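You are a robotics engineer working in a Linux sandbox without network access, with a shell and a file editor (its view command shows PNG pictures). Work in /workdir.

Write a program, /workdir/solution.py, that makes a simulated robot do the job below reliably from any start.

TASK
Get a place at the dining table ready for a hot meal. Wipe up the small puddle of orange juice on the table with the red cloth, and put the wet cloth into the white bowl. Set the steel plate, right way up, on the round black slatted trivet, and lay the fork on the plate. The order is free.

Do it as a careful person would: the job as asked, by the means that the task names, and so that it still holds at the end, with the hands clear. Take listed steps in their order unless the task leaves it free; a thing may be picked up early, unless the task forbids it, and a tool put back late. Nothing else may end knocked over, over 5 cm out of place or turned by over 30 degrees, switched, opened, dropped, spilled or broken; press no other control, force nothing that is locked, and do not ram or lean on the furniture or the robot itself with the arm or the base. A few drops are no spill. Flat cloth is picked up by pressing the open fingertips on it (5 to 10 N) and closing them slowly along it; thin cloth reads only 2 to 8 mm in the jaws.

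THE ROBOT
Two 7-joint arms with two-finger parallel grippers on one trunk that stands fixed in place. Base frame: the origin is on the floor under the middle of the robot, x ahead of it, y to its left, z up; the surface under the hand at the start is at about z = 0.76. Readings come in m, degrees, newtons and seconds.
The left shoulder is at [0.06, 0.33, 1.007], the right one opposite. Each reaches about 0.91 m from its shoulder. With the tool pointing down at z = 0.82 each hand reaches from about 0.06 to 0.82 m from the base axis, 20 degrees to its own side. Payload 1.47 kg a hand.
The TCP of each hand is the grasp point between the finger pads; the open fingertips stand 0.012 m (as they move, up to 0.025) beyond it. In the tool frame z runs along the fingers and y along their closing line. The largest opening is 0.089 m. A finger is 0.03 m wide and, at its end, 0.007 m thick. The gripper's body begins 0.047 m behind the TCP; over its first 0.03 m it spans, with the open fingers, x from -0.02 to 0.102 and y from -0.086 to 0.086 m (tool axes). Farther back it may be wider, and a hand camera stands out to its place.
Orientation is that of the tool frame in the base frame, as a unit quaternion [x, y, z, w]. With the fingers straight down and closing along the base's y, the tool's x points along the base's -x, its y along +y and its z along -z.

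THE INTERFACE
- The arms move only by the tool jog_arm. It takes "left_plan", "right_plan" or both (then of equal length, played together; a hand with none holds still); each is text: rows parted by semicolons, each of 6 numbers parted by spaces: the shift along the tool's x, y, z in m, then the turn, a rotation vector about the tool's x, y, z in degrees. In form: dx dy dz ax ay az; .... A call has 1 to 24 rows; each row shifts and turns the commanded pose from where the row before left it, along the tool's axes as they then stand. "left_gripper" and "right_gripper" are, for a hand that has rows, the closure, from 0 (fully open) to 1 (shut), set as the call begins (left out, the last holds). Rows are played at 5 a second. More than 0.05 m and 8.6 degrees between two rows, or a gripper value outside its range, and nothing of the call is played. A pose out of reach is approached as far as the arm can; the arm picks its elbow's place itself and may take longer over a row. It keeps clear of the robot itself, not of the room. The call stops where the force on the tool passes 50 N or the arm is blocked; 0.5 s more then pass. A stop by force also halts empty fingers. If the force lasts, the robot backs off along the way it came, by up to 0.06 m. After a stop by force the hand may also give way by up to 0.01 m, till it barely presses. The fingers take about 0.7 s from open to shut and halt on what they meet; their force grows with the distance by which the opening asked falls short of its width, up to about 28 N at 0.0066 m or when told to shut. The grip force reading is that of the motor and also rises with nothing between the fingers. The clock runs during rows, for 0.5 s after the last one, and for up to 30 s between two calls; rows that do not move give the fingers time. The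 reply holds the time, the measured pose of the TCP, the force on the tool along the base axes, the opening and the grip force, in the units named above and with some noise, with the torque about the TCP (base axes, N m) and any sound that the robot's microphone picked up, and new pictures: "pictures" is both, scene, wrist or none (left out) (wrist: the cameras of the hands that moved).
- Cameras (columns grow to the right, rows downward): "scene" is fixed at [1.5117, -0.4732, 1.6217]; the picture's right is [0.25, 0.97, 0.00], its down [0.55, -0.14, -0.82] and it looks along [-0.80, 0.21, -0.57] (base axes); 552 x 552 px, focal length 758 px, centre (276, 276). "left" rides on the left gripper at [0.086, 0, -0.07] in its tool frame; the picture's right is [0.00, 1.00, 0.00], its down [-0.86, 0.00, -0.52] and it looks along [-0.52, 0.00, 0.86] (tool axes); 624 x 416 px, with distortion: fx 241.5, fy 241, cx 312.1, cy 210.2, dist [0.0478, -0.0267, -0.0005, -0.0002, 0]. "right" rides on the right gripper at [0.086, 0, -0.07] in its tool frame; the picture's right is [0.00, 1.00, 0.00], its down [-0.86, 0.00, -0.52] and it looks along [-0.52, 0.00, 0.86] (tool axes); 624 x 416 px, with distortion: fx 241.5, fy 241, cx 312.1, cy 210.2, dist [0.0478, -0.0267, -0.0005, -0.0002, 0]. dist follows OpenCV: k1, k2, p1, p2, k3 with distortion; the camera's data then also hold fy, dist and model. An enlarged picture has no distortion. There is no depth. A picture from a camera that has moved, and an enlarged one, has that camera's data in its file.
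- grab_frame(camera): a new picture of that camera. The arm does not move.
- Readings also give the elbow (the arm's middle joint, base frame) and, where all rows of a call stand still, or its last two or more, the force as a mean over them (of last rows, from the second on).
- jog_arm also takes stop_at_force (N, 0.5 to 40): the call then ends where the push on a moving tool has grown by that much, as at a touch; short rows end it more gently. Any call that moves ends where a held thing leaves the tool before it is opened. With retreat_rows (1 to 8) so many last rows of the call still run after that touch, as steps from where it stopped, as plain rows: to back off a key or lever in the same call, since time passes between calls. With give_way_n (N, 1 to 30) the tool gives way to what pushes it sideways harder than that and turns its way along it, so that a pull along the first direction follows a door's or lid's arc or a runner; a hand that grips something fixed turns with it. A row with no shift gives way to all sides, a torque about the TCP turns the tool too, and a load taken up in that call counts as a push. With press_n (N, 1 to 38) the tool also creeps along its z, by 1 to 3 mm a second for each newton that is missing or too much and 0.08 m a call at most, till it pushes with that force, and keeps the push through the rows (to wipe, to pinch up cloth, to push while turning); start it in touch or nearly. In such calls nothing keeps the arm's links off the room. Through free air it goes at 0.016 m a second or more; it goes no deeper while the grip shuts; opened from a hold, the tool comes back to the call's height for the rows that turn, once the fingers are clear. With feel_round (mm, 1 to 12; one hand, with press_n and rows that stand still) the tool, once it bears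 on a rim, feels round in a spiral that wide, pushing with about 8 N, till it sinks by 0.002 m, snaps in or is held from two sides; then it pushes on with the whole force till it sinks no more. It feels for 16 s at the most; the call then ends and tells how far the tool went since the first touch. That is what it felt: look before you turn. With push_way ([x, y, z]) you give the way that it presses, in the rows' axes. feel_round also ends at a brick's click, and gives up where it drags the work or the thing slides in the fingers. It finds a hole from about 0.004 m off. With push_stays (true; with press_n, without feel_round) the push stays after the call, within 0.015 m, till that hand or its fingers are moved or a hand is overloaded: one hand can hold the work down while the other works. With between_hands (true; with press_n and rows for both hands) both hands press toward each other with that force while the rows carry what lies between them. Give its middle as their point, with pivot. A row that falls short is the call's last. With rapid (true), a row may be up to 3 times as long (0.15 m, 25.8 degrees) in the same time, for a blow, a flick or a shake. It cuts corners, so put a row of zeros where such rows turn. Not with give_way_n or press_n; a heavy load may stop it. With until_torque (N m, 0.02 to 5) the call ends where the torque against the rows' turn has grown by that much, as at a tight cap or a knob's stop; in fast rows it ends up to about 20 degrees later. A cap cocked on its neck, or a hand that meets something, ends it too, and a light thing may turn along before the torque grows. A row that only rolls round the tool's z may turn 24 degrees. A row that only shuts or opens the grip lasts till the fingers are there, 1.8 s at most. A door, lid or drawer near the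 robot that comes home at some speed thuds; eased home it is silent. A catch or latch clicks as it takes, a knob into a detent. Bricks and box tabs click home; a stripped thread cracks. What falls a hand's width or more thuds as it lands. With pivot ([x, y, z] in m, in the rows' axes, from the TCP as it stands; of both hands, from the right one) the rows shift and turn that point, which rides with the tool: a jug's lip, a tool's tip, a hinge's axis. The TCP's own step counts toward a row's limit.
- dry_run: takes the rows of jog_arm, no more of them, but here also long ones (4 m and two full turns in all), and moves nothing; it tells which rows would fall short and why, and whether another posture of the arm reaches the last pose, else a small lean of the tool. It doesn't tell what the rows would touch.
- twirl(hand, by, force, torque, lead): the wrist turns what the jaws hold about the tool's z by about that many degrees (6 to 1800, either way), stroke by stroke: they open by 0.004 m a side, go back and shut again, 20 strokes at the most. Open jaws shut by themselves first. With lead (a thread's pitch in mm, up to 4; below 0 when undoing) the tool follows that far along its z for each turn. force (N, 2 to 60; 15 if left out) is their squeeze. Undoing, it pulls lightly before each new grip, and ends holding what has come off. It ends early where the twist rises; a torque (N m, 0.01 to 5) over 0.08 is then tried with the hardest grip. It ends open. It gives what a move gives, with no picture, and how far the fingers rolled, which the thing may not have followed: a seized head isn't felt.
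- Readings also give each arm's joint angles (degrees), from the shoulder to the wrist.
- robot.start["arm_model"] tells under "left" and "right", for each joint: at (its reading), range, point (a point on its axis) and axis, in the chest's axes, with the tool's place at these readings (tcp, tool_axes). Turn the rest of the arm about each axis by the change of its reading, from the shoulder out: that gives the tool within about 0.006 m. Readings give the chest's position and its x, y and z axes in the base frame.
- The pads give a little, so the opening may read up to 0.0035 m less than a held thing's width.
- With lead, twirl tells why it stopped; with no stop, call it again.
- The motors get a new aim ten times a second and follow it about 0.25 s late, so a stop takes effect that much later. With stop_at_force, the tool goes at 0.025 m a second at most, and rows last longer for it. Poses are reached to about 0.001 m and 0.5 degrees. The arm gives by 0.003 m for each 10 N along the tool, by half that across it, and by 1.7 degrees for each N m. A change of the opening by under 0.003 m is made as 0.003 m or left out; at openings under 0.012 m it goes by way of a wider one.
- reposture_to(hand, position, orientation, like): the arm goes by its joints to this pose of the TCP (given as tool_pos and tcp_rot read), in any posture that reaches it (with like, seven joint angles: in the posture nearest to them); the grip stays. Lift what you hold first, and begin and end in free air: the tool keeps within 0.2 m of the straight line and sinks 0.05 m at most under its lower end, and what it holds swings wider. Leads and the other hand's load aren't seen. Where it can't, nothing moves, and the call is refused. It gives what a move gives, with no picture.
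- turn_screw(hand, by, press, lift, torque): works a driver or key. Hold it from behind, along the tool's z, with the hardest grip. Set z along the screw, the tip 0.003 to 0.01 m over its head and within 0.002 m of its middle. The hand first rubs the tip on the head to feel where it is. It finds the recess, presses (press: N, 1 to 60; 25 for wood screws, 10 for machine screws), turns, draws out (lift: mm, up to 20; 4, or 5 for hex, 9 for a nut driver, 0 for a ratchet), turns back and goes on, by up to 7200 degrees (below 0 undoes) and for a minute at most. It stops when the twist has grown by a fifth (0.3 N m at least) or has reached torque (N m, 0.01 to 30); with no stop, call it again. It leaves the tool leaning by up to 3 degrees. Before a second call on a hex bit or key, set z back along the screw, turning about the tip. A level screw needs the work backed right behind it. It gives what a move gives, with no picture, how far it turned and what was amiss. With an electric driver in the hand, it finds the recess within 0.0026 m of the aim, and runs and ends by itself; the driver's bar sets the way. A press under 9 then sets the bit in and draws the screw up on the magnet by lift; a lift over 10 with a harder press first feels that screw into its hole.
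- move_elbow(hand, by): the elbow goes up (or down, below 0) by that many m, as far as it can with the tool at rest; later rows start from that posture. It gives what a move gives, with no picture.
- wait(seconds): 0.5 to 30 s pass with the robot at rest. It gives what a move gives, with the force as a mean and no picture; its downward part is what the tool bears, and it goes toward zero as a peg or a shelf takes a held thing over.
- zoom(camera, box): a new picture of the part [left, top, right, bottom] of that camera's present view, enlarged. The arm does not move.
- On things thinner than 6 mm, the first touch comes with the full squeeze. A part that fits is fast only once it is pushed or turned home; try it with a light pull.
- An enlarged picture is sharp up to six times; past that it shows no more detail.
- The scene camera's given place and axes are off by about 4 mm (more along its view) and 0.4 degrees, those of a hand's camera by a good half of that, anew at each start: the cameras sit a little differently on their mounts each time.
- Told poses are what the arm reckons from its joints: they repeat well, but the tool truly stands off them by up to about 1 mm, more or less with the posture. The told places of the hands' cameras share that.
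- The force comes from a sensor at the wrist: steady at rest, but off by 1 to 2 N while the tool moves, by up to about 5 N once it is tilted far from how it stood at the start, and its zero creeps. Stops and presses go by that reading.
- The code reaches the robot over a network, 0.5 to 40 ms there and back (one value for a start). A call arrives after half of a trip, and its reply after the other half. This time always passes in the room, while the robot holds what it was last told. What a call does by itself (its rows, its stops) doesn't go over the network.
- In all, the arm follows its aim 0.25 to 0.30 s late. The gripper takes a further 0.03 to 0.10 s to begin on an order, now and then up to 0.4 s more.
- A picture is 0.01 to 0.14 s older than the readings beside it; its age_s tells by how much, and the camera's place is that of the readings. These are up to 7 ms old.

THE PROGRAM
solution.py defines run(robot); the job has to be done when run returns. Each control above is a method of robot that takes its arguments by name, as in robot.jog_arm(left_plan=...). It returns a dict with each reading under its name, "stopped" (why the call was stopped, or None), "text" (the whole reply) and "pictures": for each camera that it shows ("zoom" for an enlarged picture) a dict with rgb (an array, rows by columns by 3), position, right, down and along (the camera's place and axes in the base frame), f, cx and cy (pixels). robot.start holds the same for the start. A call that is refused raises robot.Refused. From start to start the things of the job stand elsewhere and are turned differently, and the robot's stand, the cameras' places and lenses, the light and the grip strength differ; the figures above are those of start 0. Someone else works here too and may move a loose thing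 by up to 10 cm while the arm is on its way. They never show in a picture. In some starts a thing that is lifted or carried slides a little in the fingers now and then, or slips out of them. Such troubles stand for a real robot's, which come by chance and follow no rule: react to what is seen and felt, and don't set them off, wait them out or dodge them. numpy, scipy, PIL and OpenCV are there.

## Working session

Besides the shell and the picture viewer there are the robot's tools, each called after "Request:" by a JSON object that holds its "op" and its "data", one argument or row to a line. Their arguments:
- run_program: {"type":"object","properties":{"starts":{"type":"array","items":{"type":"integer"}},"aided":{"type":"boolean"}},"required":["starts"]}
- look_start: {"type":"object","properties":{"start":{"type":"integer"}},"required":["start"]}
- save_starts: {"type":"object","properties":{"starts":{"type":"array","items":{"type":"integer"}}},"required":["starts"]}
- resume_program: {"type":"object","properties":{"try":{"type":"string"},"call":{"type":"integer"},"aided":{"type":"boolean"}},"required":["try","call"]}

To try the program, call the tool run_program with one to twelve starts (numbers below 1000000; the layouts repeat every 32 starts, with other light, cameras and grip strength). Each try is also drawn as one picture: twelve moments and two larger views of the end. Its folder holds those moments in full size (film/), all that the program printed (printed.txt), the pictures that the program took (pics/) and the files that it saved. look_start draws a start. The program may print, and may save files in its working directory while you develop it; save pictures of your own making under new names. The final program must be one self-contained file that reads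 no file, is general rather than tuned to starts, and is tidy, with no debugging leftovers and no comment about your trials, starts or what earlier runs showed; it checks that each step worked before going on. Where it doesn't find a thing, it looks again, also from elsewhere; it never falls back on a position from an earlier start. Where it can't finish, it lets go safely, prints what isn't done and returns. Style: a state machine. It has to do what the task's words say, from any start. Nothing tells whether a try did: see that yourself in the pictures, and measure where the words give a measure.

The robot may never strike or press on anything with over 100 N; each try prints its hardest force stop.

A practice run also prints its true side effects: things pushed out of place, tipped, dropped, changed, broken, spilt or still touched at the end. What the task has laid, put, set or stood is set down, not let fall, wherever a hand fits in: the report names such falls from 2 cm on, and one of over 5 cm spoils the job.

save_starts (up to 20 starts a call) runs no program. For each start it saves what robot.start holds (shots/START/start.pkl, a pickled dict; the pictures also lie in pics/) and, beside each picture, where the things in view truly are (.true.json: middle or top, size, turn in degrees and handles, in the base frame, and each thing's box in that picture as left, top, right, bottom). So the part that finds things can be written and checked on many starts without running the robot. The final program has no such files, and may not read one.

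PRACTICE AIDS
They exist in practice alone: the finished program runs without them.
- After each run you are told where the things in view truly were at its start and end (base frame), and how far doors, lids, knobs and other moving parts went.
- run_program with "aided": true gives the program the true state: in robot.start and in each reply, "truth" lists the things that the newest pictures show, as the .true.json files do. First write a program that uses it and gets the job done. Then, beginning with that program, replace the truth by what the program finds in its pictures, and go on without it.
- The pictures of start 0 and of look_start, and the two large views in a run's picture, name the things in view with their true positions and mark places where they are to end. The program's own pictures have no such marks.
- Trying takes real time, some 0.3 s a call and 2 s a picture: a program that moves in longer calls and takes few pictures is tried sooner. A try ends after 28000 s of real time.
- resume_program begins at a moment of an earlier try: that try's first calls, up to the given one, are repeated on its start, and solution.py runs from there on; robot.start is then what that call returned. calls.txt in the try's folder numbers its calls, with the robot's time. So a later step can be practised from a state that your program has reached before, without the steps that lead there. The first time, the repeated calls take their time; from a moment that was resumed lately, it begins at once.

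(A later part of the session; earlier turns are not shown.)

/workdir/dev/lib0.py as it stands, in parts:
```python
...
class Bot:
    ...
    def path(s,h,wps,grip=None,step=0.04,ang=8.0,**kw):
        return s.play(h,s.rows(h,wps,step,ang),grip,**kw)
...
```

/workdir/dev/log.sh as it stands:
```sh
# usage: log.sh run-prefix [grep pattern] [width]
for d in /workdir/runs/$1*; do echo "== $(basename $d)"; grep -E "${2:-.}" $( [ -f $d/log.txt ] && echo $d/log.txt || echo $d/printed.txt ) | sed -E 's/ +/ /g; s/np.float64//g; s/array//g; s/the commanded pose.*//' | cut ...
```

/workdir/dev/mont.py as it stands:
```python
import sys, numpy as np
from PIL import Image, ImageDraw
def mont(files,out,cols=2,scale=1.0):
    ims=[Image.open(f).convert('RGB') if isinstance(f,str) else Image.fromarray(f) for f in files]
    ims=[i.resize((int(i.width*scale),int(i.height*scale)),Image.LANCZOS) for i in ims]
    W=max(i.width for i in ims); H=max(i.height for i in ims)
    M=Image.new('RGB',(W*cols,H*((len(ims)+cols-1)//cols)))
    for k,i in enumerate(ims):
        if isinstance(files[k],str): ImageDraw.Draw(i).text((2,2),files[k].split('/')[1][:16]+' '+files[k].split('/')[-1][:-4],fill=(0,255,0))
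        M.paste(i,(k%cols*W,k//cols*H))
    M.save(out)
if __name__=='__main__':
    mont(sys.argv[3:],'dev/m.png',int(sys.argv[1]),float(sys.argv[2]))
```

Request:
{"op": "run_program", "data": {
  "starts": [192,193,194,195,196,197,198,199]
}}

```text
start 192: the program ran to its end; ended at 139 s after 121 calls; force stops 0; side effects: none; picture: runs/016_start192/film.png
truly, at the start (base frame, m): red cloth middle [0.677, -0.536, 0.773], its own corners [[0.733, -0.408, 0.763], [0.609, -0.495, 0.766], [0.572, -0.561, 0.783], [0.79, -0.505, 0.781]], 51% lying open; cereal bowl middle [0.396, -0.452, 0.794], turned -135.0 degrees; steel plate middle [0.356, -0.151, 0.774], turned -43.0 degrees; trivet middle [0.523, 0.071, 0.769], turned -135.0 degrees; fork middle [0.618, -0.15, 0.771], turned -118.0 degrees; spoon middle [0.531, -0.708, 0.768], turned 45.0 degrees
truly, at the end (base frame, m): red cloth middle [0.398, -0.443, 0.803], its own corners [[0.374, -0.408, 0.787], [0.345, -0.431, 0.808], [0.349, -0.442, 0.786], [0.406, -0.42, 0.79]], 19% lying open; cereal bowl middle [0.396, -0.452, 0.794], turned -135.0 degrees; steel plate middle [0.524, 0.072, 0.792], turned -105.0 degrees; trivet middle [0.523, 0.071, 0.769], turned -135.0 degrees; fork middle [0.531, 0.091, 0.801], turned -118.0 degrees
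   0.0 s  survey
  10.0 s  take_plate
  28.2 s  set_plate
  40.4 s  survey
  45.9 s  take_fork
  66.1 s  lay_fork
  74.5 s  survey
  79.5 s  take_cloth
  97.2 s  wipe
 114.1 s  stow_cloth
 124.5 s  survey
 134.4 s  finish
The place is ready.

start 193: the program ran to its end; ended at 135 s after 123 calls; force stops 0; side effects: none; picture: runs/016_start193/film.png
truly, at the start (base frame, m): red cloth middle [0.908, -0.151, 0.773], its own corners [[0.857, -0.02, 0.763], [0.831, -0.169, 0.766], [0.851, -0.243, 0.783], [0.966, -0.049, 0.781]], 51% lying open; cereal bowl middle [0.65, -0.29, 0.794], turned -90.0 degrees; steel plate middle [0.405, -0.147, 0.774], turned 126.0 degrees; trivet middle [0.37, 0.17, 0.769], turned -90.0 degrees; fork middle [0.653, 0.099, 0.771], turned 170.0 degrees; lid middle [0.749, 0.274, 0.771], turned -44.0 degrees
truly, at the end (base frame, m): red cloth middle [0.647, -0.294, 0.8], its own corners [[0.61, -0.251, 0.795], [0.593, -0.298, 0.823], [0.596, -0.344, 0.846], [0.656, -0.269, 0.775]], 18% lying open; cereal bowl middle [0.65, -0.29, 0.794], turned -90.0 degrees; steel plate middle [0.37, 0.16, 0.792], turned 128.0 degrees; fork middle [0.393, 0.158, 0.801], turned -175.0 degrees
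   0.0 s  survey
   8.4 s  take_plate
  25.0 s  set_plate
  37.7 s  survey
  42.5 s  take_fork
  59.3 s  lay_fork
  67.5 s  survey
  73.5 s  take_cloth
  93.9 s  wipe
 111.0 s  stow_cloth
 120.3 s  survey
 130.4 s  finish
The place is ready.

start 194: the program ran to its end; ended at 144 s after 123 calls; force stops 0; side effects: none; picture: runs/016_start194/film.png
truly, at the start (base frame, m): red cloth middle [0.908, -0.151, 0.773], its own corners [[0.857, -0.02, 0.763], [0.831, -0.169, 0.766], [0.851, -0.243, 0.783], [0.966, -0.049, 0.781]], 51% lying open; cereal bowl middle [0.65, -0.29, 0.794], turned -90.0 degrees; steel plate middle [0.426, -0.07, 0.774], turned 174.0 degrees; trivet middle [0.37, 0.17, 0.769], turned -90.0 degrees; fork middle [0.766, 0.142, 0.771], turned -125.0 degrees
truly, at the end (base frame, m): red cloth middle [0.646, -0.288, 0.802], its own corners [[0.627, -0.246, 0.787], [0.601, -0.278, 0.831], [0.602, -0.282, 0.802], [0.648, -0.288, 0.778]], 18% lying open; cereal bowl middle [0.65, -0.29, 0.794], turned -90.0 degrees; steel plate middle [0.372, 0.174, 0.792], turned -171.0 degrees; trivet middle [0.37, 0.17, 0.769], turned -90.0 degrees; fork middle [0.366, 0.193, 0.801], turned -81.0 degrees
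   0.0 s  survey
   7.5 s  take_plate
  29.4 s  set_plate
  39.6 s  survey
  45.3 s  take_fork
  69.5 s  lay_fork
  77.8 s  survey
  84.2 s  take_cloth
 103.9 s  wipe
 121.0 s  stow_cloth
 130.7 s  survey
 139.7 s  finish
The place is ready.

start 195: the program ran to its end; ended at 142 s after 124 calls; force stops 0; side effects: none; picture: runs/016_start195/film.png
truly, at the start (base frame, m): red cloth middle [0.908, -0.151, 0.773], its own corners [[0.857, -0.02, 0.763], [0.831, -0.169, 0.766], [0.851, -0.243, 0.783], [0.966, -0.049, 0.781]], 51% lying open; cereal bowl middle [0.65, -0.29, 0.794], turned -90.0 degrees; steel plate middle [0.405, -0.161, 0.774], turned 110.0 degrees; trivet middle [0.37, 0.17, 0.769], turned -90.0 degrees; fork middle [0.67, 0.15, 0.771], turned -90.0 degrees
truly, at the end (base frame, m): red cloth middle [0.649, -0.294, 0.802], its own corners [[0.611, -0.256, 0.79], [0.585, -0.292, 0.824], [0.596, -0.314, 0.811], [0.658, -0.281, 0.775]], 18% lying open; cereal bowl middle [0.65, -0.29, 0.794], turned -90.0 degrees; steel plate middle [0.371, 0.173, 0.792], turned 108.0 degrees; trivet middle [0.37, 0.17, 0.769], turned -90.0 degrees; fork middle [0.37, 0.177, 0.806], turned -90.0 degrees
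   0.0 s  survey
   7.4 s  take_plate
  24.2 s  set_plate
  38.2 s  survey
  44.1 s  take_fork
  66.6 s  lay_fork
  74.7 s  survey
  82.2 s  take_cloth
 101.7 s  wipe
 118.7 s  stow_cloth
 128.4 s  survey
 137.7 s  finish
The place is ready.

start 196: the program ran to its end; ended at 146 s after 127 calls; force stops 0; side effects: none; picture: runs/016_start196/film.png
truly, at the start (base frame, m): red cloth middle [0.908, -0.151, 0.773], its own corners [[0.857, -0.02, 0.763], [0.831, -0.169, 0.766], [0.851, -0.243, 0.783], [0.966, -0.049, 0.781]], 51% lying open; cereal bowl middle [0.65, -0.29, 0.794], turned -90.0 degrees; steel plate middle [0.388, -0.158, 0.774], turned -5.0 degrees; trivet middle [0.37, 0.17, 0.769], turned -90.0 degrees; fork middle [0.594, 0.058, 0.771], turned 178.0 degrees; lid middle [0.749, 0.274, 0.771], turned -44.0 degrees
truly, at the end (base frame, m): red cloth middle [0.65, -0.293, 0.8], its own corners [[0.629, -0.233, 0.804], [0.587, -0.287, 0.825], [0.634, -0.321, 0.824], [0.645, -0.276, 0.774]], 19% lying open; cereal bowl middle [0.65, -0.29, 0.794], turned -90.0 degrees; steel plate middle [0.373, 0.177, 0.792], turned -5.0 degrees; trivet middle [0.37, 0.17, 0.769], turned -90.0 degrees; fork middle [0.392, 0.176, 0.801], turned 178.0 degrees
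   0.0 s  survey
   8.3 s  take_plate
  25.4 s  set_plate
  37.8 s  survey
  43.6 s  take_fork
  70.2 s  lay_fork
  78.8 s  survey
  83.6 s  take_cloth
 103.9 s  wipe
 121.2 s  stow_cloth
 132.5 s  survey
 141.7 s  finish
The place is ready.

start 197: the program ran to its end; ended at 173 s after 144 calls; force stops 0; side effects: none; picture: runs/016_start197/film.png
truly, at the start (base frame, m): red cloth middle [0.677, -0.536, 0.773], its own corners [[0.733, -0.408, 0.763], [0.609, -0.495, 0.766], [0.572, -0.561, 0.783], [0.79, -0.505, 0.781]], 51% lying open; cereal bowl middle [0.396, -0.452, 0.794], turned -135.0 degrees; steel plate middle [0.347, -0.12, 0.774], turned -135.0 degrees; trivet middle [0.523, 0.071, 0.769], turned -135.0 degrees; fork middle [0.526, -0.16, 0.771], turned -139.0 degrees
truly, at the end (base frame, m): red cloth middle [0.395, -0.445, 0.802], its own corners [[0.381, -0.413, 0.782], [0.36, -0.416, 0.79], [0.341, -0.455, 0.794], [0.407, -0.436, 0.786]], 19% lying open; cereal bowl middle [0.396, -0.452, 0.794], turned -135.0 degrees; steel plate middle [0.524, 0.073, 0.792], turned 166.0 degrees; trivet middle [0.523, 0.071, 0.769], turned -135.0 degrees; fork middle [0.531, 0.074, 0.805], turned -139.0 degrees
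   0.0 s  survey
   9.7 s  take_plate
  33.0 s  set_plate
  45.9 s  survey
  53.8 s  take_fork
          the right arm was stopped in row 5 (right hand): the held thing left the tool; the commanded pose is now the measured one
  70.2 s  let_go
  73.1 s  survey
  77.4 s  take_fork
  93.6 s  lay_fork
 101.9 s  survey
 106.9 s  take_cloth
 131.6 s  wipe
 149.3 s  stow_cloth
 158.9 s  survey
 168.7 s  finish
The place is ready.

start 198: the program ran to its end; ended at 146 s after 124 calls; force stops 0; side effects: none; picture: runs/016_start198/film.png
truly, at the start (base frame, m): red cloth middle [0.908, -0.201, 0.773], its own corners [[0.857, -0.07, 0.763], [0.831, -0.219, 0.766], [0.851, -0.293, 0.783], [0.966, -0.099, 0.781]], 51% lying open; cereal bowl middle [0.65, -0.34, 0.794], turned -90.0 degrees; steel plate middle [0.414, -0.243, 0.774], turned 172.0 degrees; trivet middle [0.37, 0.12, 0.769], turned -90.0 degrees; fork middle [0.619, 0.047, 0.771], turned -171.0 degrees
truly, at the end (base frame, m): red cloth middle [0.651, -0.344, 0.803], its own corners [[0.604, -0.351, 0.785], [0.591, -0.329, 0.803], [0.604, -0.344, 0.79], [0.651, -0.33, 0.775]], 18% lying open; cereal bowl middle [0.65, -0.34, 0.794], turned -90.0 degrees; steel plate middle [0.375, 0.117, 0.792], turned -138.0 degrees; trivet middle [0.37, 0.12, 0.769], turned -90.0 degrees; fork middle [0.394, 0.122, 0.801], turned -155.0 degrees
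   0.0 s  survey
   7.4 s  take_plate
  29.6 s  set_plate
  43.0 s  survey
  51.4 s  take_fork
  73.7 s  lay_fork
  82.0 s  survey
  86.3 s  take_cloth
 105.1 s  wipe
 121.9 s  stow_cloth
 132.0 s  survey
 142.1 s  finish
The place is ready.

start 199: the program ran to its end; ended at 136 s after 122 calls; force stops 0; side effects: none; picture: runs/016_start199/film.png
truly, at the start (base frame, m): red cloth middle [0.908, -0.101, 0.773], its own corners [[0.857, 0.03, 0.763], [0.831, -0.119, 0.766], [0.851, -0.193, 0.783], [0.966, 0.001, 0.781]], 51% lying open; cereal bowl middle [0.65, -0.24, 0.794], turned -90.0 degrees; steel plate middle [0.413, -0.126, 0.774], turned -132.0 degrees; trivet middle [0.37, 0.22, 0.769], turned -90.0 degrees; fork middle [0.572, 0.168, 0.771], turned -13.0 degrees
truly, at the end (base frame, m): red cloth middle [0.649, -0.249, 0.804], its own corners [[0.604, -0.202, 0.805], [0.597, -0.246, 0.809], [0.617, -0.24, 0.789], [0.643, -0.214, 0.772]], 18% lying open; cereal bowl middle [0.65, -0.24, 0.794], turned -90.0 degrees; steel plate middle [0.375, 0.221, 0.792], turned -133.0 degrees; trivet middle [0.37, 0.22, 0.769], turned -90.0 degrees; fork middle [0.356, 0.223, 0.801], turned -12.0 degrees
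   0.0 s  survey
   7.7 s  take_plate
  24.6 s  set_plate
  37.4 s  survey
  43.4 s  take_fork
  60.6 s  lay_fork
  69.0 s  survey
  73.8 s  take_cloth
  94.3 s  wipe
 111.4 s  stow_cloth
 121.1 s  survey
 131.9 s  finish
The place is ready.
```

```bash
cd /workdir; ls runs/016_start192/film; cat > dev/ends.py <<'E'
import sys,glob,os
sys.path.insert(0,'dev')
from mont import mont
fs=[]
for d in sorted(glob.glob('runs/'+sys.argv[1]+'*')):
    fs.append(sorted(glob.glob(d+'/pics/*_scene.png'),key=lambda f:int(os.path.basename(f).split('_')[0]))[-1])
mont(fs,'dev/m.png',4,float(sys.argv[2]) if len(sys.argv)>2 else 0.7)
E
python dev/ends.py 016; sh dev/log.sh 016 "bare|still|rough trivet" 60 | tr '\n' ' ' | sed 's/== /\n/g; s/ \. rough trivet \[[^]]*\]/ T/g; s/ \. bare//g'; sh dev/log.sh 016_start197 . 150 | sed -n 18,36p
```

```text
00_0s.png
01_17s.png
02_28s.png
03_34s.png
04_46s.png
05_62s.png
06_69s.png
07_80s.png
08_97s.png
09_114s.png
10_130s.png
11_139s.png

016_start192  T 0.6429  T 0.6338  T 0.6318  T 0.6200  T 0.3095  right 0.9652  left 0.9507  scene 0.7706  T 0.2158  T 0.2193  right 0.9636  left 0.9526  scene 0.7530  T 0.2148  . still 1.0000  right 0.0943  left 1.0000  scene 1.0000  right 1.0000  left 1.0000  scene 1.0000  T 0.2122 
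016_start193  T 0.6190  T 0.4717  T 0.6043  T 0.3942  T 0.3694  right 0.9565  left 0.9257  scene 0.9692  T 0.1951  T 0.2812  right 0.9615  left 0.9299  scene 0.9673  T 0.1967  . still 0.9987  right 1.0000  left 1.0000  scene 1.0000  right 1.0000  left 1.0000  scene 1.0000  T 0.1891 
016_start194  T 0.6316  T 0.5331  T 0.4161  T 0.3912  right 0.9590  left 0.9360  scene 0.9682  T 0.2213  T 0.1981  right 0.9613  left 0.9279  scene 0.9693  T 0.2167  . still 1.0000  right 1.0000  left 1.0000  scene 1.0000  right 1.0000  left 1.0000  scene 1.0000  T 0.2162 
016_start195  T 0.6350  T 0.5004  T 0.6006  T 0.3794  T 0.3917  right 0.9615  left 0.9301  scene 0.9689  T 0.1958  T 0.2573  right 0.9627  left 0.9297  scene 0.9674  T 0.1939  . still 1.0000  right 1.0000  left 1.0000  scene 1.0000  right 1.0000  left 1.0000  scene 1.0000  T 0.2026 
016_start196  T 0.5910  T 0.4321  T 0.5342  T 0.3573  T 0.3628  right 0.9677  left 0.9506  scene 0.9712  T 0.1899  T 0.2401  right 0.9658  left 0.9467  scene 0.9708  T 0.1901  . still 1.0000  right 1.0000  left 1.0000  scene 1.0000  right 1.0000  left 1.0000  scene 1.0000  T 0.1856 
016_start197  T 0.6331  T 0.5896  T 0.6253  T 0.5019  T 0.2672  right 0.9639  left 0.9529  scene 0.8452  T 0.2013  right 0.9619  left 0.9533  scene 0.8496  T 0.1977  T 0.2095  right 0.9635  left 0.9548  scene 0.8468  T 0.1993  . still 1.0000  right 0.1540  left 0.9988  scene 1.0000  right 1.0000  left 0.9988  scene 1.0000  T 0.1980 
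016_start198  T 0.6419  T 0.6025  T 0.5955  T 0.4586  T 0.3186  right 0.9593  left 0.9051  scene 0.9585  T 0.1859  T 0.2352  right 0.9585  left 0.9067  scene 0.9577  T 0.1919  . still 1.0000  right 1.0000  left 1.0000  scene 1.0000  right 1.0000  left 1.0000  scene 1.0000  T 0.1961 
016_start199  T 0.6627  T 0.5073  T 0.6405  T 0.4311  T 0.3103  right 0.9659  left 0.9520  scene 0.9733  T 0.2375  T 0.1925  right 0.9679  left 0.9547  scene 0.9721  T 0.2242  . still 0.9987  right 1.0000  left 1.0000  scene 0.2252  right 1.0000  left 1.0000  scene 1.0000  T 0.2507  . rough trivet [0.526 0.077 0.777] 0.5019
 . held [ 0.389 -0.075 0.861] [ 0.392 -0.071 0.857] 6.3155 0.6214 True [0.524 0.071 0.777] [ 0.418 -0.184 0.86 ] w0.0022 F[-0.1 0.4 -1.9] g24.3 m53
 . rough trivet [0.503 0.059 0.777] 0.2672
 . held [0.519 0.071 0.837] [0.525 0.073 0.833] 4.5486 0.5450 False [0.524 0.071 0.777] [ 0.462 -0.026 0.836] w0.0022 F[-0.2 0.2 -1.9] g23.9 m34
 . down [ 0.461 -0.029 0.802] [ 0.462 -0.028 0.809] w0.0063 F[-0.4 -0.6 1.8] g26.8 m36
 . open [ 0.461 -0.027 0.811] w0.0207 F[-0.2 0.1 -0.2] g0.1 m36
 45.9 s survey
 . bare right 0.9639
 . bare left 0.9529
 . bare scene 0.8452
 . rough plate [0.521 0.074 0.809] 0.6539
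 . rough trivet [ 0.306 -0.779 0.777] 0.2013
 . fit right [ 0.523 -0.155 0.76 -139.276 0. ] 0.7322 0.8946
 . plate [0.524 0.069 0.803] trivet [0.524 0.071 0.777] bowl [ 0.397 -0.458 0.827] fork (([ 0.523, -0.155, 0.76 ]), -139) cloth (([ 0.685, -0.513]), 0
 53.8 s take_fork
 . fit right [ 0.527 -0.156 0.76 -139.35 0. ] 0.7345 0.9186
 . fork Fork(centre=([ 0.527, -0.156, 0.76 ]), angle=(-139.34992048204026), roll=(0.0)) right (0, 0, -1)
 . hover [ 0.53 -0.152 0.76 -138.972 0. ] 0.6426
 . touch [ 0.533 -0.151 0.784] [ 0.534 -0.151 0.784] w0.0348 F[-0.4 -0.3 0.4] g0.1 m61
```

View /workdir/dev/m.png

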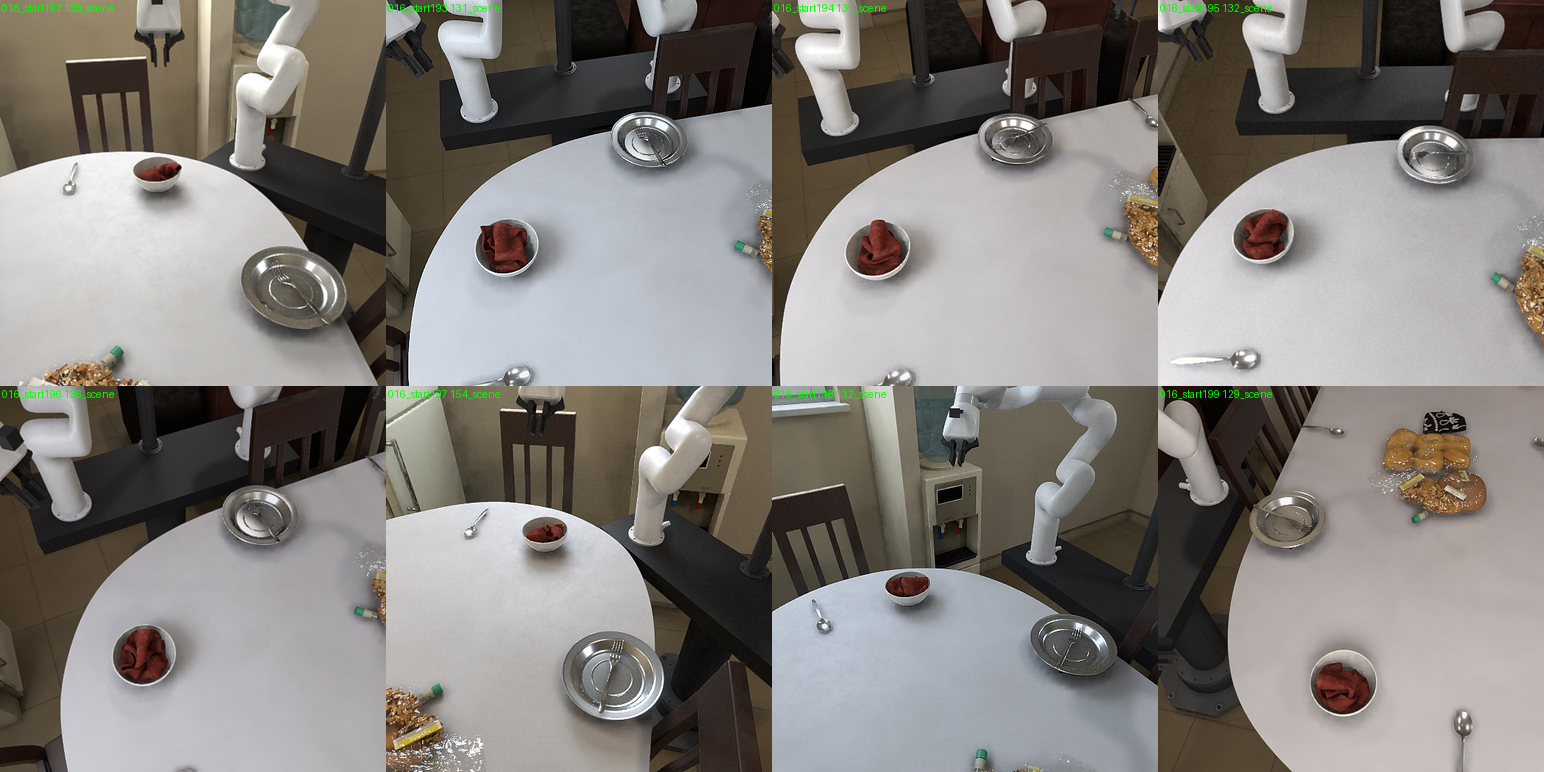

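```bash
cd /workdir && sh dev/log.sh 016_start197 . 170 | sed -n 36,60p; sh dev/log.sh 016 "held \[" 200 | sed -E 's/ \. held (\[[^]]*\]) (\[[^]]*\]) ([-0-9.]+) ([0-9.]+) ([A-Za-z]+) .* w([0-9.]+).*/\1 \2 \3 \4 \5 \6/'
```

```text
 . touch [ 0.533 -0.151 0.784] [ 0.534 -0.151 0.784] w0.0348 F[-0.4 -0.3 0.4] g0.1 m61
 . shut [ 0.534 -0.151 0.787] w0.0089 F[-0.1 0.1 -0.1] g27.4 m61
 the right arm was stopped in row 5 (right hand): the held thing left the tool; 
 70.2 s let_go
 73.1 s survey
 . bare right 0.9619
 . bare left 0.9533
 . bare scene 0.8496
 . rough plate [0.521 0.074 0.809] 0.6369
 . rough trivet [ 0.294 -0.767 0.777] 0.1977
 . fit right [ 0.53 -0.154 0.76 -139.472 0. ] 0.7117 0.8735
 . plate [0.525 0.069 0.803] trivet [0.524 0.071 0.777] bowl [ 0.397 -0.458 0.827] fork (([ 0.53 , -0.154, 0.76 ]), -139) cloth (([ 0.685, -0.513]), 0.0292) puddle (([ 0.
 77.4 s take_fork
 . fit right [ 0.534 -0.156 0.76 -139.54 0. ] 0.6806 0.9415
 . fork Fork(centre=([ 0.534, -0.156, 0.76 ]), angle=(-139.54024777849517), roll=(0.0)) right (0, 0, -1)
 . hover [ 0.533 -0.155 0.76 -139.645 0. ] 0.6331
 . touch [ 0.54 -0.151 0.784] [ 0.54 -0.151 0.784] w0.0348 F[-0.5 0.2 0.5] g0.1 m62
 . shut [ 0.54 -0.151 0.787] w0.0085 F[ 0. -0.1 -0.1] g26.9 m62
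 . lifted [ 0.54 -0.158 0.85 ] w0.0085 F[-0.1 -0.1 -0.6] g27.3 m64
 93.6 s lay_fork
 . rough plate [0.525 0.061 0.789] 0.5168
 . rough trivet [ 0.306 -0.779 0.777] 0.2095
 . plate [0.525 0.069 0.803] [0.521 0.076 0.803]
 . laid 0 [0.537 0.079 0.814] [0.537 0.08 0.821] w0.0085 F[0. 0.1 0.3] g26.8 m69
 101.9 s survey
== 016_start192
[ 0.355 -0.15 0.836] [ 0.356 -0.155 0.837] 7.2066 0.7125 True 0.0065
[ 0.405 -0.085 0.839] [ 0.406 -0.089 0.839] 5.3246 0.7047 True 0.0065
[0.522 0.077 0.836] [0.522 0.073 0.836] 4.6647 0.6374 False 0.0065
== 016_start193
[ 0.403 -0.153 0.835] [ 0.403 -0.16 0.835] 6.7743 0.5752 True 0.0041
[ 0.389 -0.022 0.839] [ 0.392 -0.024 0.841] 6.4858 0.6247 True 0.0041
[0.369 0.171 0.836] [0.369 0.174 0.837] 7.1655 0.6096 True 0.0041
== 016_start194
[ 0.422 -0.068 0.835] [ 0.42 -0.073 0.84 ] 5.5595 0.5785 True 0.0075
[0.37 0.179 0.837] [0.369 0.177 0.84 ] 3.9409 0.6605 True 0.0075
== 016_start195
[ 0.408 -0.168 0.835] [ 0.409 -0.184 0.836] 6.3319 0.5701 True 0.0032
[ 0.391 -0.016 0.837] [ 0.393 -0.021 0.842] 6.1596 0.6220 True 0.0032
[0.367 0.173 0.835] [0.369 0.169 0.837] 5.3514 0.5957 True 0.0032
== 016_start196
[ 0.385 -0.157 0.835] [ 0.394 -0.173 0.831] -4.0961 0.5556 True 0.0065
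[ 0.375 -0.011 0.837] [ 0.374 -0.014 0.84 ] 2.2163 0.5370 True 0.0065
[0.372 0.172 0.835] [0.372 0.159 0.833] 0.8293 0.6311 True 0.0065
== 016_start197
[ 0.343 -0.122 0.836] [ 0.339 -0.122 0.833] 13.5758 0.6189 True 0.0048
[ 0.389 -0.075 0.861] [ 0.392 -0.071 0.857] 6.3155 0.6214 True 0.0022
[0.519 0.071 0.837] [0.525 0.073 0.833] 4.5486 0.5450 False 0.0022
== 016_start198
[ 0.413 -0.251 0.835] [ 0.405 -0.246 0.835] 6.4746 0.5980 True 0.0024
[ 0.397 -0.081 0.838] [ 0.391 -0.083 0.839] 5.0844 0.5910 True 0.0024
[0.374 0.122 0.836] [0.365 0.124 0.834] 4.5843 0.6327 False 0.0024
== 016_start199
[ 0.413 -0.128 0.841] [ 0.414 -0.129 0.838] 5.2206 0.6141 True 0.0034
[0.394 0.025 0.841] [0.394 0.03 0.839] 5.7833 0.7397 True 0.0023
[0.371 0.216 0.841] [0.37 0.222 0.839] 5.8724 0.6393 False 0.0023
```

Request:
{"op": "run_program", "data": {
  "starts": [200,201,202,203,204,205,206,207,208,209,210,211]
}}

```text
start 200: the program ran to its end; ended at 153 s after 124 calls; force stops 0; side effects: none; picture: runs/017_start200/film.png
truly, at the start (base frame, m): red cloth middle [0.908, -0.151, 0.773], its own corners [[0.857, -0.02, 0.763], [0.831, -0.169, 0.766], [0.851, -0.243, 0.783], [0.966, -0.049, 0.781]], 51% lying open; cereal bowl middle [0.65, -0.29, 0.794], turned -90.0 degrees; steel plate middle [0.384, -0.139, 0.774], turned -9.0 degrees; trivet middle [0.37, 0.17, 0.769], turned -90.0 degrees; fork middle [0.67, 0.15, 0.771], turned -90.0 degrees
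truly, at the end (base frame, m): red cloth middle [0.647, -0.288, 0.801], its own corners [[0.606, -0.25, 0.804], [0.59, -0.297, 0.82], [0.611, -0.283, 0.801], [0.643, -0.277, 0.772]], 17% lying open; cereal bowl middle [0.65, -0.29, 0.794], turned -90.0 degrees; steel plate middle [0.37, 0.166, 0.792], turned -8.0 degrees; trivet middle [0.37, 0.17, 0.769], turned -90.0 degrees; fork middle [0.368, 0.17, 0.806], turned -90.0 degrees
   0.0 s  survey
   6.5 s  take_plate
  23.7 s  set_plate
  37.5 s  survey
  44.2 s  take_fork
  67.2 s  lay_fork
  76.3 s  survey
  82.6 s  take_cloth
 110.3 s  wipe
 128.0 s  stow_cloth
 138.7 s  survey
 148.6 s  finish
The place is ready.

start 201: the program ran to its end; ended at 149 s after 125 calls; force stops 0; side effects: none; picture: runs/017_start201/film.png
truly, at the start (base frame, m): red cloth middle [0.908, -0.151, 0.773], its own corners [[0.857, -0.02, 0.763], [0.831, -0.169, 0.766], [0.851, -0.243, 0.783], [0.966, -0.049, 0.781]], 51% lying open; cereal bowl middle [0.65, -0.29, 0.794], turned -90.0 degrees; steel plate middle [0.404, -0.174, 0.774], turned -13.0 degrees; trivet middle [0.37, 0.17, 0.769], turned -90.0 degrees; fork middle [0.764, 0.106, 0.771], turned -24.0 degrees
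truly, at the end (base frame, m): red cloth middle [0.643, -0.293, 0.803], its own corners [[0.648, -0.238, 0.79], [0.582, -0.305, 0.838], [0.632, -0.366, 0.839], [0.649, -0.284, 0.776]], 20% lying open; cereal bowl middle [0.65, -0.29, 0.794], turned -90.0 degrees; steel plate middle [0.376, 0.185, 0.792], turned -12.0 degrees; trivet middle [0.37, 0.17, 0.769], turned -90.0 degrees; fork middle [0.362, 0.171, 0.801], turned 36.0 degrees
   0.0 s  survey
   7.2 s  take_plate
  27.2 s  set_plate
  39.6 s  survey
  45.1 s  take_fork
  64.6 s  lay_fork
  74.1 s  survey
  80.1 s  take_cloth
 100.6 s  wipe
 117.5 s  stow_cloth
          the bowl is no longer where it was
 118.4 s  let_go
 133.9 s  survey
 144.8 s  finish
The place is ready.

start 202: the program ran to its end; ended at 160 s after 140 calls; force stops 0; side effects: none; picture: runs/017_start202/film.png
truly, at the start (base frame, m): red cloth middle [0.908, -0.101, 0.773], its own corners [[0.857, 0.03, 0.763], [0.831, -0.119, 0.766], [0.851, -0.193, 0.783], [0.966, 0.001, 0.781]], 51% lying open; cereal bowl middle [0.65, -0.24, 0.794], turned -90.0 degrees; steel plate middle [0.431, -0.149, 0.774], turned 36.0 degrees; trivet middle [0.37, 0.22, 0.769], turned -90.0 degrees; fork middle [0.57, 0.152, 0.771], turned -165.0 degrees
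truly, at the end (base frame, m): red cloth middle [0.653, -0.249, 0.808], its own corners [[0.602, -0.219, 0.807], [0.601, -0.226, 0.805], [0.621, -0.227, 0.795], [0.649, -0.219, 0.776]], 19% lying open; cereal bowl middle [0.65, -0.241, 0.794], turned -90.0 degrees; steel plate middle [0.376, 0.227, 0.792], turned 37.0 degrees; trivet middle [0.37, 0.22, 0.769], turned -90.0 degrees; fork middle [0.398, 0.226, 0.801], turned -163.0 degrees
   0.0 s  survey
   7.3 s  take_plate
  24.3 s  set_plate
  37.5 s  survey
  44.1 s  take_fork
  65.0 s  lay_fork
  73.4 s  survey
  95.5 s  take_cloth
 118.8 s  wipe
 136.3 s  stow_cloth
 146.0 s  survey
 155.6 s  finish
The place is ready.

start 203: the program ran to its end; ended at 139 s after 122 calls; force stops 0; side effects: none; picture: runs/017_start203/film.png
truly, at the start (base frame, m): red cloth middle [0.908, -0.101, 0.773], its own corners [[0.857, 0.03, 0.763], [0.831, -0.119, 0.766], [0.851, -0.192, 0.783], [0.966, 0.001, 0.781]], 51% lying open; cereal bowl middle [0.65, -0.24, 0.794], turned -90.0 degrees; steel plate middle [0.393, -0.115, 0.774], turned 81.0 degrees; trivet middle [0.37, 0.22, 0.769], turned -90.0 degrees; fork middle [0.59, 0.141, 0.771], turned -172.0 degrees
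truly, at the end (base frame, m): red cloth middle [0.652, -0.251, 0.805], its own corners [[0.604, -0.212, 0.801], [0.592, -0.24, 0.797], [0.601, -0.296, 0.846], [0.657, -0.224, 0.771]], 20% lying open; cereal bowl middle [0.65, -0.24, 0.794], turned -90.0 degrees; steel plate middle [0.373, 0.222, 0.792], turned 81.0 degrees; trivet middle [0.37, 0.22, 0.769], turned -90.0 degrees; fork middle [0.391, 0.233, 0.801], turned -174.0 degrees
   0.0 s  survey
   7.3 s  take_plate
  24.7 s  set_plate
  38.7 s  survey
  43.5 s  take_fork
  61.1 s  lay_fork
  69.6 s  survey
  75.3 s  take_cloth
  95.9 s  wipe
 114.1 s  stow_cloth
 124.5 s  survey
 134.5 s  finish
The place is ready.

start 204: the program ran to its end; ended at 171 s after 144 calls; force stops 0; side effects: none; picture: runs/017_start204/film.png
truly, at the start (base frame, m): red cloth middle [0.908, -0.151, 0.773], its own corners [[0.857, -0.02, 0.763], [0.831, -0.169, 0.766], [0.851, -0.243, 0.783], [0.966, -0.049, 0.781]], 51% lying open; cereal bowl middle [0.65, -0.29, 0.794], turned -90.0 degrees; steel plate middle [0.396, -0.166, 0.774], turned 10.0 degrees; trivet middle [0.37, 0.17, 0.769], turned -90.0 degrees; fork middle [0.726, 0.062, 0.771], turned 4.0 degrees
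truly, at the end (base frame, m): red cloth middle [0.656, -0.294, 0.804], its own corners [[0.591, -0.261, 0.822], [0.602, -0.272, 0.802], [0.607, -0.289, 0.792], [0.664, -0.262, 0.778]], 19% lying open; cereal bowl middle [0.65, -0.29, 0.794], turned -90.0 degrees; steel plate middle [0.377, 0.178, 0.792], turned 33.0 degrees; trivet middle [0.37, 0.17, 0.769], turned -90.0 degrees; fork middle [0.365, 0.163, 0.801], turned 34.0 degrees
   0.0 s  survey
   7.5 s  take_plate
          the plate is not in the grip (0.0000 m)
  21.9 s  let_go
  24.6 s  survey
  29.5 s  take_plate
  49.6 s  set_plate
  63.1 s  survey
  71.1 s  take_fork
  90.0 s  lay_fork
  98.5 s  survey
 104.6 s  take_cloth
 129.2 s  wipe
 146.5 s  stow_cloth
 156.5 s  survey
 167.3 s  finish
The place is ready.

start 205: the program ran to its end; ended at 145 s after 124 calls; force stops 0; side effects: none; picture: runs/017_start205/film.png
truly, at the start (base frame, m): red cloth middle [0.908, -0.151, 0.773], its own corners [[0.857, -0.02, 0.763], [0.831, -0.169, 0.766], [0.851, -0.242, 0.783], [0.966, -0.049, 0.781]], 51% lying open; cereal bowl middle [0.65, -0.29, 0.794], turned -90.0 degrees; steel plate middle [0.423, -0.149, 0.774], turned -144.0 degrees; trivet middle [0.37, 0.17, 0.769], turned -90.0 degrees; fork middle [0.584, 0.103, 0.771], turned -164.0 degrees
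truly, at the end (base frame, m): red cloth middle [0.646, -0.3, 0.804], its own corners [[0.582, -0.26, 0.837], [0.61, -0.261, 0.823], [0.608, -0.378, 0.846], [0.642, -0.282, 0.779]], 22% lying open; cereal bowl middle [0.65, -0.29, 0.794], turned -90.0 degrees; steel plate middle [0.372, 0.168, 0.792], turned -144.0 degrees; trivet middle [0.37, 0.17, 0.769], turned -90.0 degrees; fork middle [0.391, 0.171, 0.801], turned -163.0 degrees
   0.0 s  survey
   7.0 s  take_plate
  27.4 s  set_plate
  41.4 s  survey
  49.7 s  take_fork
  71.4 s  lay_fork
  79.5 s  survey
  84.3 s  take_cloth
 103.5 s  wipe
 120.4 s  stow_cloth
 130.1 s  survey
 139.9 s  finish
The place is ready.

start 206: the program ran to its end; ended at 175 s after 148 calls; force stops 0; side effects: none; picture: runs/017_start206/film.png
truly, at the start (base frame, m): red cloth middle [0.908, -0.151, 0.773], its own corners [[0.857, -0.02, 0.763], [0.831, -0.169, 0.766], [0.851, -0.242, 0.783], [0.966, -0.049, 0.781]], 51% lying open; cereal bowl middle [0.65, -0.29, 0.794], turned -90.0 degrees; steel plate middle [0.395, -0.115, 0.774], turned -73.0 degrees; trivet middle [0.37, 0.17, 0.769], turned -90.0 degrees; fork middle [0.742, 0.095, 0.771], turned 160.0 degrees
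truly, at the end (base frame, m): red cloth middle [0.646, -0.287, 0.799], its own corners [[0.624, -0.252, 0.784], [0.594, -0.277, 0.816], [0.589, -0.29, 0.813], [0.64, -0.276, 0.775]], 18% lying open; cereal bowl middle [0.65, -0.29, 0.794], turned -90.0 degrees; steel plate middle [0.367, 0.185, 0.792], turned -73.0 degrees; trivet middle [0.37, 0.17, 0.769], turned -90.0 degrees; fork middle [0.375, 0.187, 0.805], turned -138.0 degrees
   0.0 s  survey
   7.2 s  take_plate
  24.2 s  set_plate
  36.1 s  survey
  56.4 s  take_fork
  81.1 s  lay_fork
  89.1 s  survey
 101.5 s  take_cloth
 124.9 s  wipe
 142.3 s  stow_cloth
 152.2 s  survey
 171.2 s  finish
The place is ready.

start 207: the program ran to its end; ended at 148 s after 125 calls; force stops 0; side effects: none; picture: runs/017_start207/film.png
truly, at the start (base frame, m): red cloth middle [0.908, -0.151, 0.773], its own corners [[0.857, -0.02, 0.763], [0.831, -0.169, 0.766], [0.851, -0.242, 0.783], [0.966, -0.049, 0.781]], 51% lying open; cereal bowl middle [0.65, -0.29, 0.794], turned -90.0 degrees; steel plate middle [0.418, -0.205, 0.774], turned 69.0 degrees; trivet middle [0.37, 0.17, 0.769], turned -90.0 degrees; fork middle [0.605, -0.04, 0.771], turned -89.0 degrees
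truly, at the end (base frame, m): red cloth middle [0.648, -0.288, 0.8], its own corners [[0.633, -0.239, 0.791], [0.592, -0.281, 0.82], [0.635, -0.367, 0.839], [0.647, -0.266, 0.774]], 20% lying open; cereal bowl middle [0.65, -0.289, 0.794], turned -89.0 degrees; steel plate middle [0.368, 0.171, 0.792], turned 69.0 degrees; trivet middle [0.37, 0.17, 0.769], turned -90.0 degrees; fork middle [0.366, 0.189, 0.801], turned -89.0 degrees
   0.0 s  survey
  11.1 s  take_plate
  27.8 s  set_plate
  41.8 s  survey
  48.2 s  take_fork
  72.0 s  lay_fork
  80.8 s  survey
  85.4 s  take_cloth
 105.3 s  wipe
 123.8 s  stow_cloth
 133.9 s  survey
 143.6 s  finish
The place is ready.

start 208: the program ran to its end; ended at 158 s after 131 calls; force stops 0; side effects: none; picture: runs/017_start208/film.png
truly, at the start (base frame, m): red cloth middle [0.677, -0.536, 0.773], its own corners [[0.733, -0.408, 0.763], [0.609, -0.495, 0.766], [0.572, -0.561, 0.783], [0.79, -0.505, 0.781]], 51% lying open; cereal bowl middle [0.396, -0.452, 0.794], turned -135.0 degrees; steel plate middle [0.337, -0.176, 0.774], turned 81.0 degrees; trivet middle [0.523, 0.071, 0.769], turned -135.0 degrees; fork middle [0.665, -0.16, 0.771], turned 140.0 degrees; spoon middle [0.531, -0.708, 0.768], turned 45.0 degrees
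truly, at the end (base frame, m): red cloth middle [0.395, -0.443, 0.802], its own corners [[0.36, -0.427, 0.782], [0.346, -0.446, 0.79], [0.365, -0.429, 0.782], [0.402, -0.395, 0.806]], 18% lying open; cereal bowl middle [0.396, -0.452, 0.794], turned -135.0 degrees; steel plate middle [0.524, 0.072, 0.792], turned 11.0 degrees; fork middle [0.536, 0.059, 0.801], turned 139.0 degrees
   0.0 s  survey
   9.3 s  take_plate
  30.4 s  set_plate
  43.0 s  survey
  51.0 s  take_fork
  71.1 s  lay_fork
  79.7 s  survey
  88.2 s  take_cloth
 114.6 s  wipe
 132.7 s  stow_cloth
 143.2 s  survey
 153.5 s  finish
The place is ready.

start 209: the program ran to its end; ended at 229 s after 211 calls; force stops 0; side effects: none; picture: runs/017_start209/film.png
truly, at the start (base frame, m): red cloth middle [0.908, -0.101, 0.773], its own corners [[0.857, 0.03, 0.763], [0.831, -0.119, 0.766], [0.851, -0.193, 0.783], [0.966, 0.001, 0.781]], 51% lying open; cereal bowl middle [0.65, -0.24, 0.794], turned -90.0 degrees; steel plate middle [0.397, -0.083, 0.774], turned 108.0 degrees; trivet middle [0.37, 0.22, 0.769], turned -90.0 degrees; fork middle [0.807, 0.17, 0.771], turned 144.0 degrees
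truly, at the end (base frame, m): red cloth middle [0.651, -0.246, 0.803], its own corners [[0.592, -0.221, 0.82], [0.599, -0.259, 0.793], [0.633, -0.256, 0.78], [0.641, -0.227, 0.77]], 19% lying open; cereal bowl middle [0.65, -0.24, 0.794], turned -90.0 degrees; steel plate middle [0.368, 0.218, 0.792], turned 107.0 degrees; trivet middle [0.37, 0.22, 0.769], turned -90.0 degrees; fork middle [0.807, 0.17, 0.771], turned 144.0 degrees
   0.0 s  survey
   7.8 s  take_plate
  28.2 s  set_plate
  40.6 s  survey
  47.3 s  take_fork
          the left arm was stopped in row 2 (left hand): the arm was blocked (upper arm on something outside); the commanded pose is now the measured one
  56.9 s  let_go
  59.8 s  survey
  66.9 s  take_fork
          the left arm was stopped in row 3 (left hand): the arm was blocked (upper arm on something outside); the commanded pose is now the measured one
  77.5 s  let_go
  80.2 s  survey
  87.5 s  take_fork
          the left arm was stopped in row 2 (left hand): the arm was blocked (upper arm on something outside); the commanded pose is now the measured one
  98.8 s  let_go
 101.5 s  survey
 108.6 s  take_fork
          the left arm was stopped in row 2 (left hand): the arm was blocked (upper arm on something outside); the commanded pose is now the measured one
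 118.8 s  let_go
 121.7 s  survey
 127.2 s  take_fork
          the left arm was stopped in row 2 (left hand): the arm was blocked (upper arm on something outside); the commanded pose is now the measured one
 136.8 s  let_go
 139.7 s  survey
 145.5 s  take_fork
          the left arm was stopped in row 2 (left hand): the arm was blocked (upper arm on something outside); the commanded pose is now the measured one
 155.7 s  let_go
 158.6 s  survey
 164.1 s  take_cloth
 185.8 s  wipe
 203.2 s  stow_cloth
 213.4 s  survey
 225.2 s  finish
Not done: the fork is not on the plate.

start 210: the program ran to its end; ended at 147 s after 125 calls; force stops 0; side effects: none; picture: runs/017_start210/film.png
truly, at the start (base frame, m): red cloth middle [0.677, -0.536, 0.773], its own corners [[0.733, -0.408, 0.763], [0.609, -0.495, 0.766], [0.572, -0.561, 0.783], [0.79, -0.505, 0.781]], 51% lying open; cereal bowl middle [0.396, -0.452, 0.794], turned -135.0 degrees; steel plate middle [0.33, -0.158, 0.774], turned -113.0 degrees; trivet middle [0.523, 0.071, 0.769], turned -135.0 degrees; fork middle [0.573, -0.17, 0.771], turned 76.0 degrees; spoon middle [0.531, -0.708, 0.768], turned 45.0 degrees
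truly, at the end (base frame, m): red cloth middle [0.396, -0.454, 0.801], its own corners [[0.373, -0.417, 0.78], [0.358, -0.417, 0.796], [0.353, -0.447, 0.781], [0.408, -0.443, 0.787]], 19% lying open; cereal bowl middle [0.396, -0.452, 0.794], turned -135.0 degrees; steel plate middle [0.534, 0.083, 0.792], turned -179.0 degrees; trivet middle [0.523, 0.071, 0.769], turned -135.0 degrees; fork middle [0.53, 0.067, 0.801], turned 76.0 degrees
   0.0 s  survey
  11.2 s  take_plate
  29.9 s  set_plate
  43.1 s  survey
  47.9 s  take_fork
  68.1 s  lay_fork
  76.3 s  survey
  80.8 s  take_cloth
 105.7 s  wipe
 122.5 s  stow_cloth
 132.3 s  survey
 142.8 s  finish
The place is ready.

start 211: the program ran to its end; ended at 293 s after 258 calls; force stops 0; side effects: none; picture: runs/017_start211/film.png
truly, at the start (base frame, m): red cloth middle [0.908, -0.151, 0.773], its own corners [[0.857, -0.02, 0.763], [0.831, -0.169, 0.766], [0.851, -0.242, 0.783], [0.966, -0.049, 0.781]], 51% lying open; cereal bowl middle [0.65, -0.29, 0.794], turned -90.0 degrees; steel plate middle [0.395, -0.14, 0.774], turned 162.0 degrees; trivet middle [0.37, 0.17, 0.769], turned -90.0 degrees; fork middle [0.706, 0.086, 0.771], turned 176.0 degrees
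truly, at the end (base frame, m): red cloth middle [0.65, -0.285, 0.801], its own corners [[0.61, -0.238, 0.833], [0.591, -0.281, 0.807], [0.619, -0.31, 0.784], [0.629, -0.263, 0.774]], 20% lying open; cereal bowl middle [0.65, -0.29, 0.794], turned -90.0 degrees; steel plate middle [0.37, 0.173, 0.792], turned 162.0 degrees; trivet middle [0.37, 0.17, 0.769], turned -90.0 degrees; fork middle [0.503, 0.148, 0.803], turned 171.0 degrees
   0.0 s  survey
   7.4 s  take_plate
  24.5 s  set_plate
  37.1 s  survey
  43.5 s  take_fork
          the left arm was stopped in row 8 (left hand): the arm was blocked (upper arm on something outside); the commanded pose is now the measured one
  54.9 s  let_go
  57.7 s  survey
  76.6 s  take_fork
          the left arm was stopped in row 8 (left hand): the arm was blocked (upper arm on something outside); the commanded pose is now the measured one
  92.7 s  let_go
  95.4 s  survey
 117.2 s  take_fork
          the left arm was stopped in row 6 (left hand): the held thing left the tool; the commanded pose is now the measured one
 139.1 s  let_go
 141.8 s  survey
 147.9 s  take_fork
 168.0 s  lay_fork
          the left arm was stopped in row 6 (left hand): the held thing left the tool; the commanded pose is now the measured one
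 169.8 s  let_go
 172.6 s  survey
 188.6 s  take_fork
          the fork is no longer where it was
 193.6 s  let_go
 197.3 s  survey
 207.7 s  take_fork
          the fork is no longer where it was
 212.7 s  let_go
 215.5 s  survey
 225.2 s  take_cloth
 248.3 s  wipe
 266.3 s  stow_cloth
 277.0 s  survey
 287.7 s  finish
Not done: the fork is not on the plate.
```

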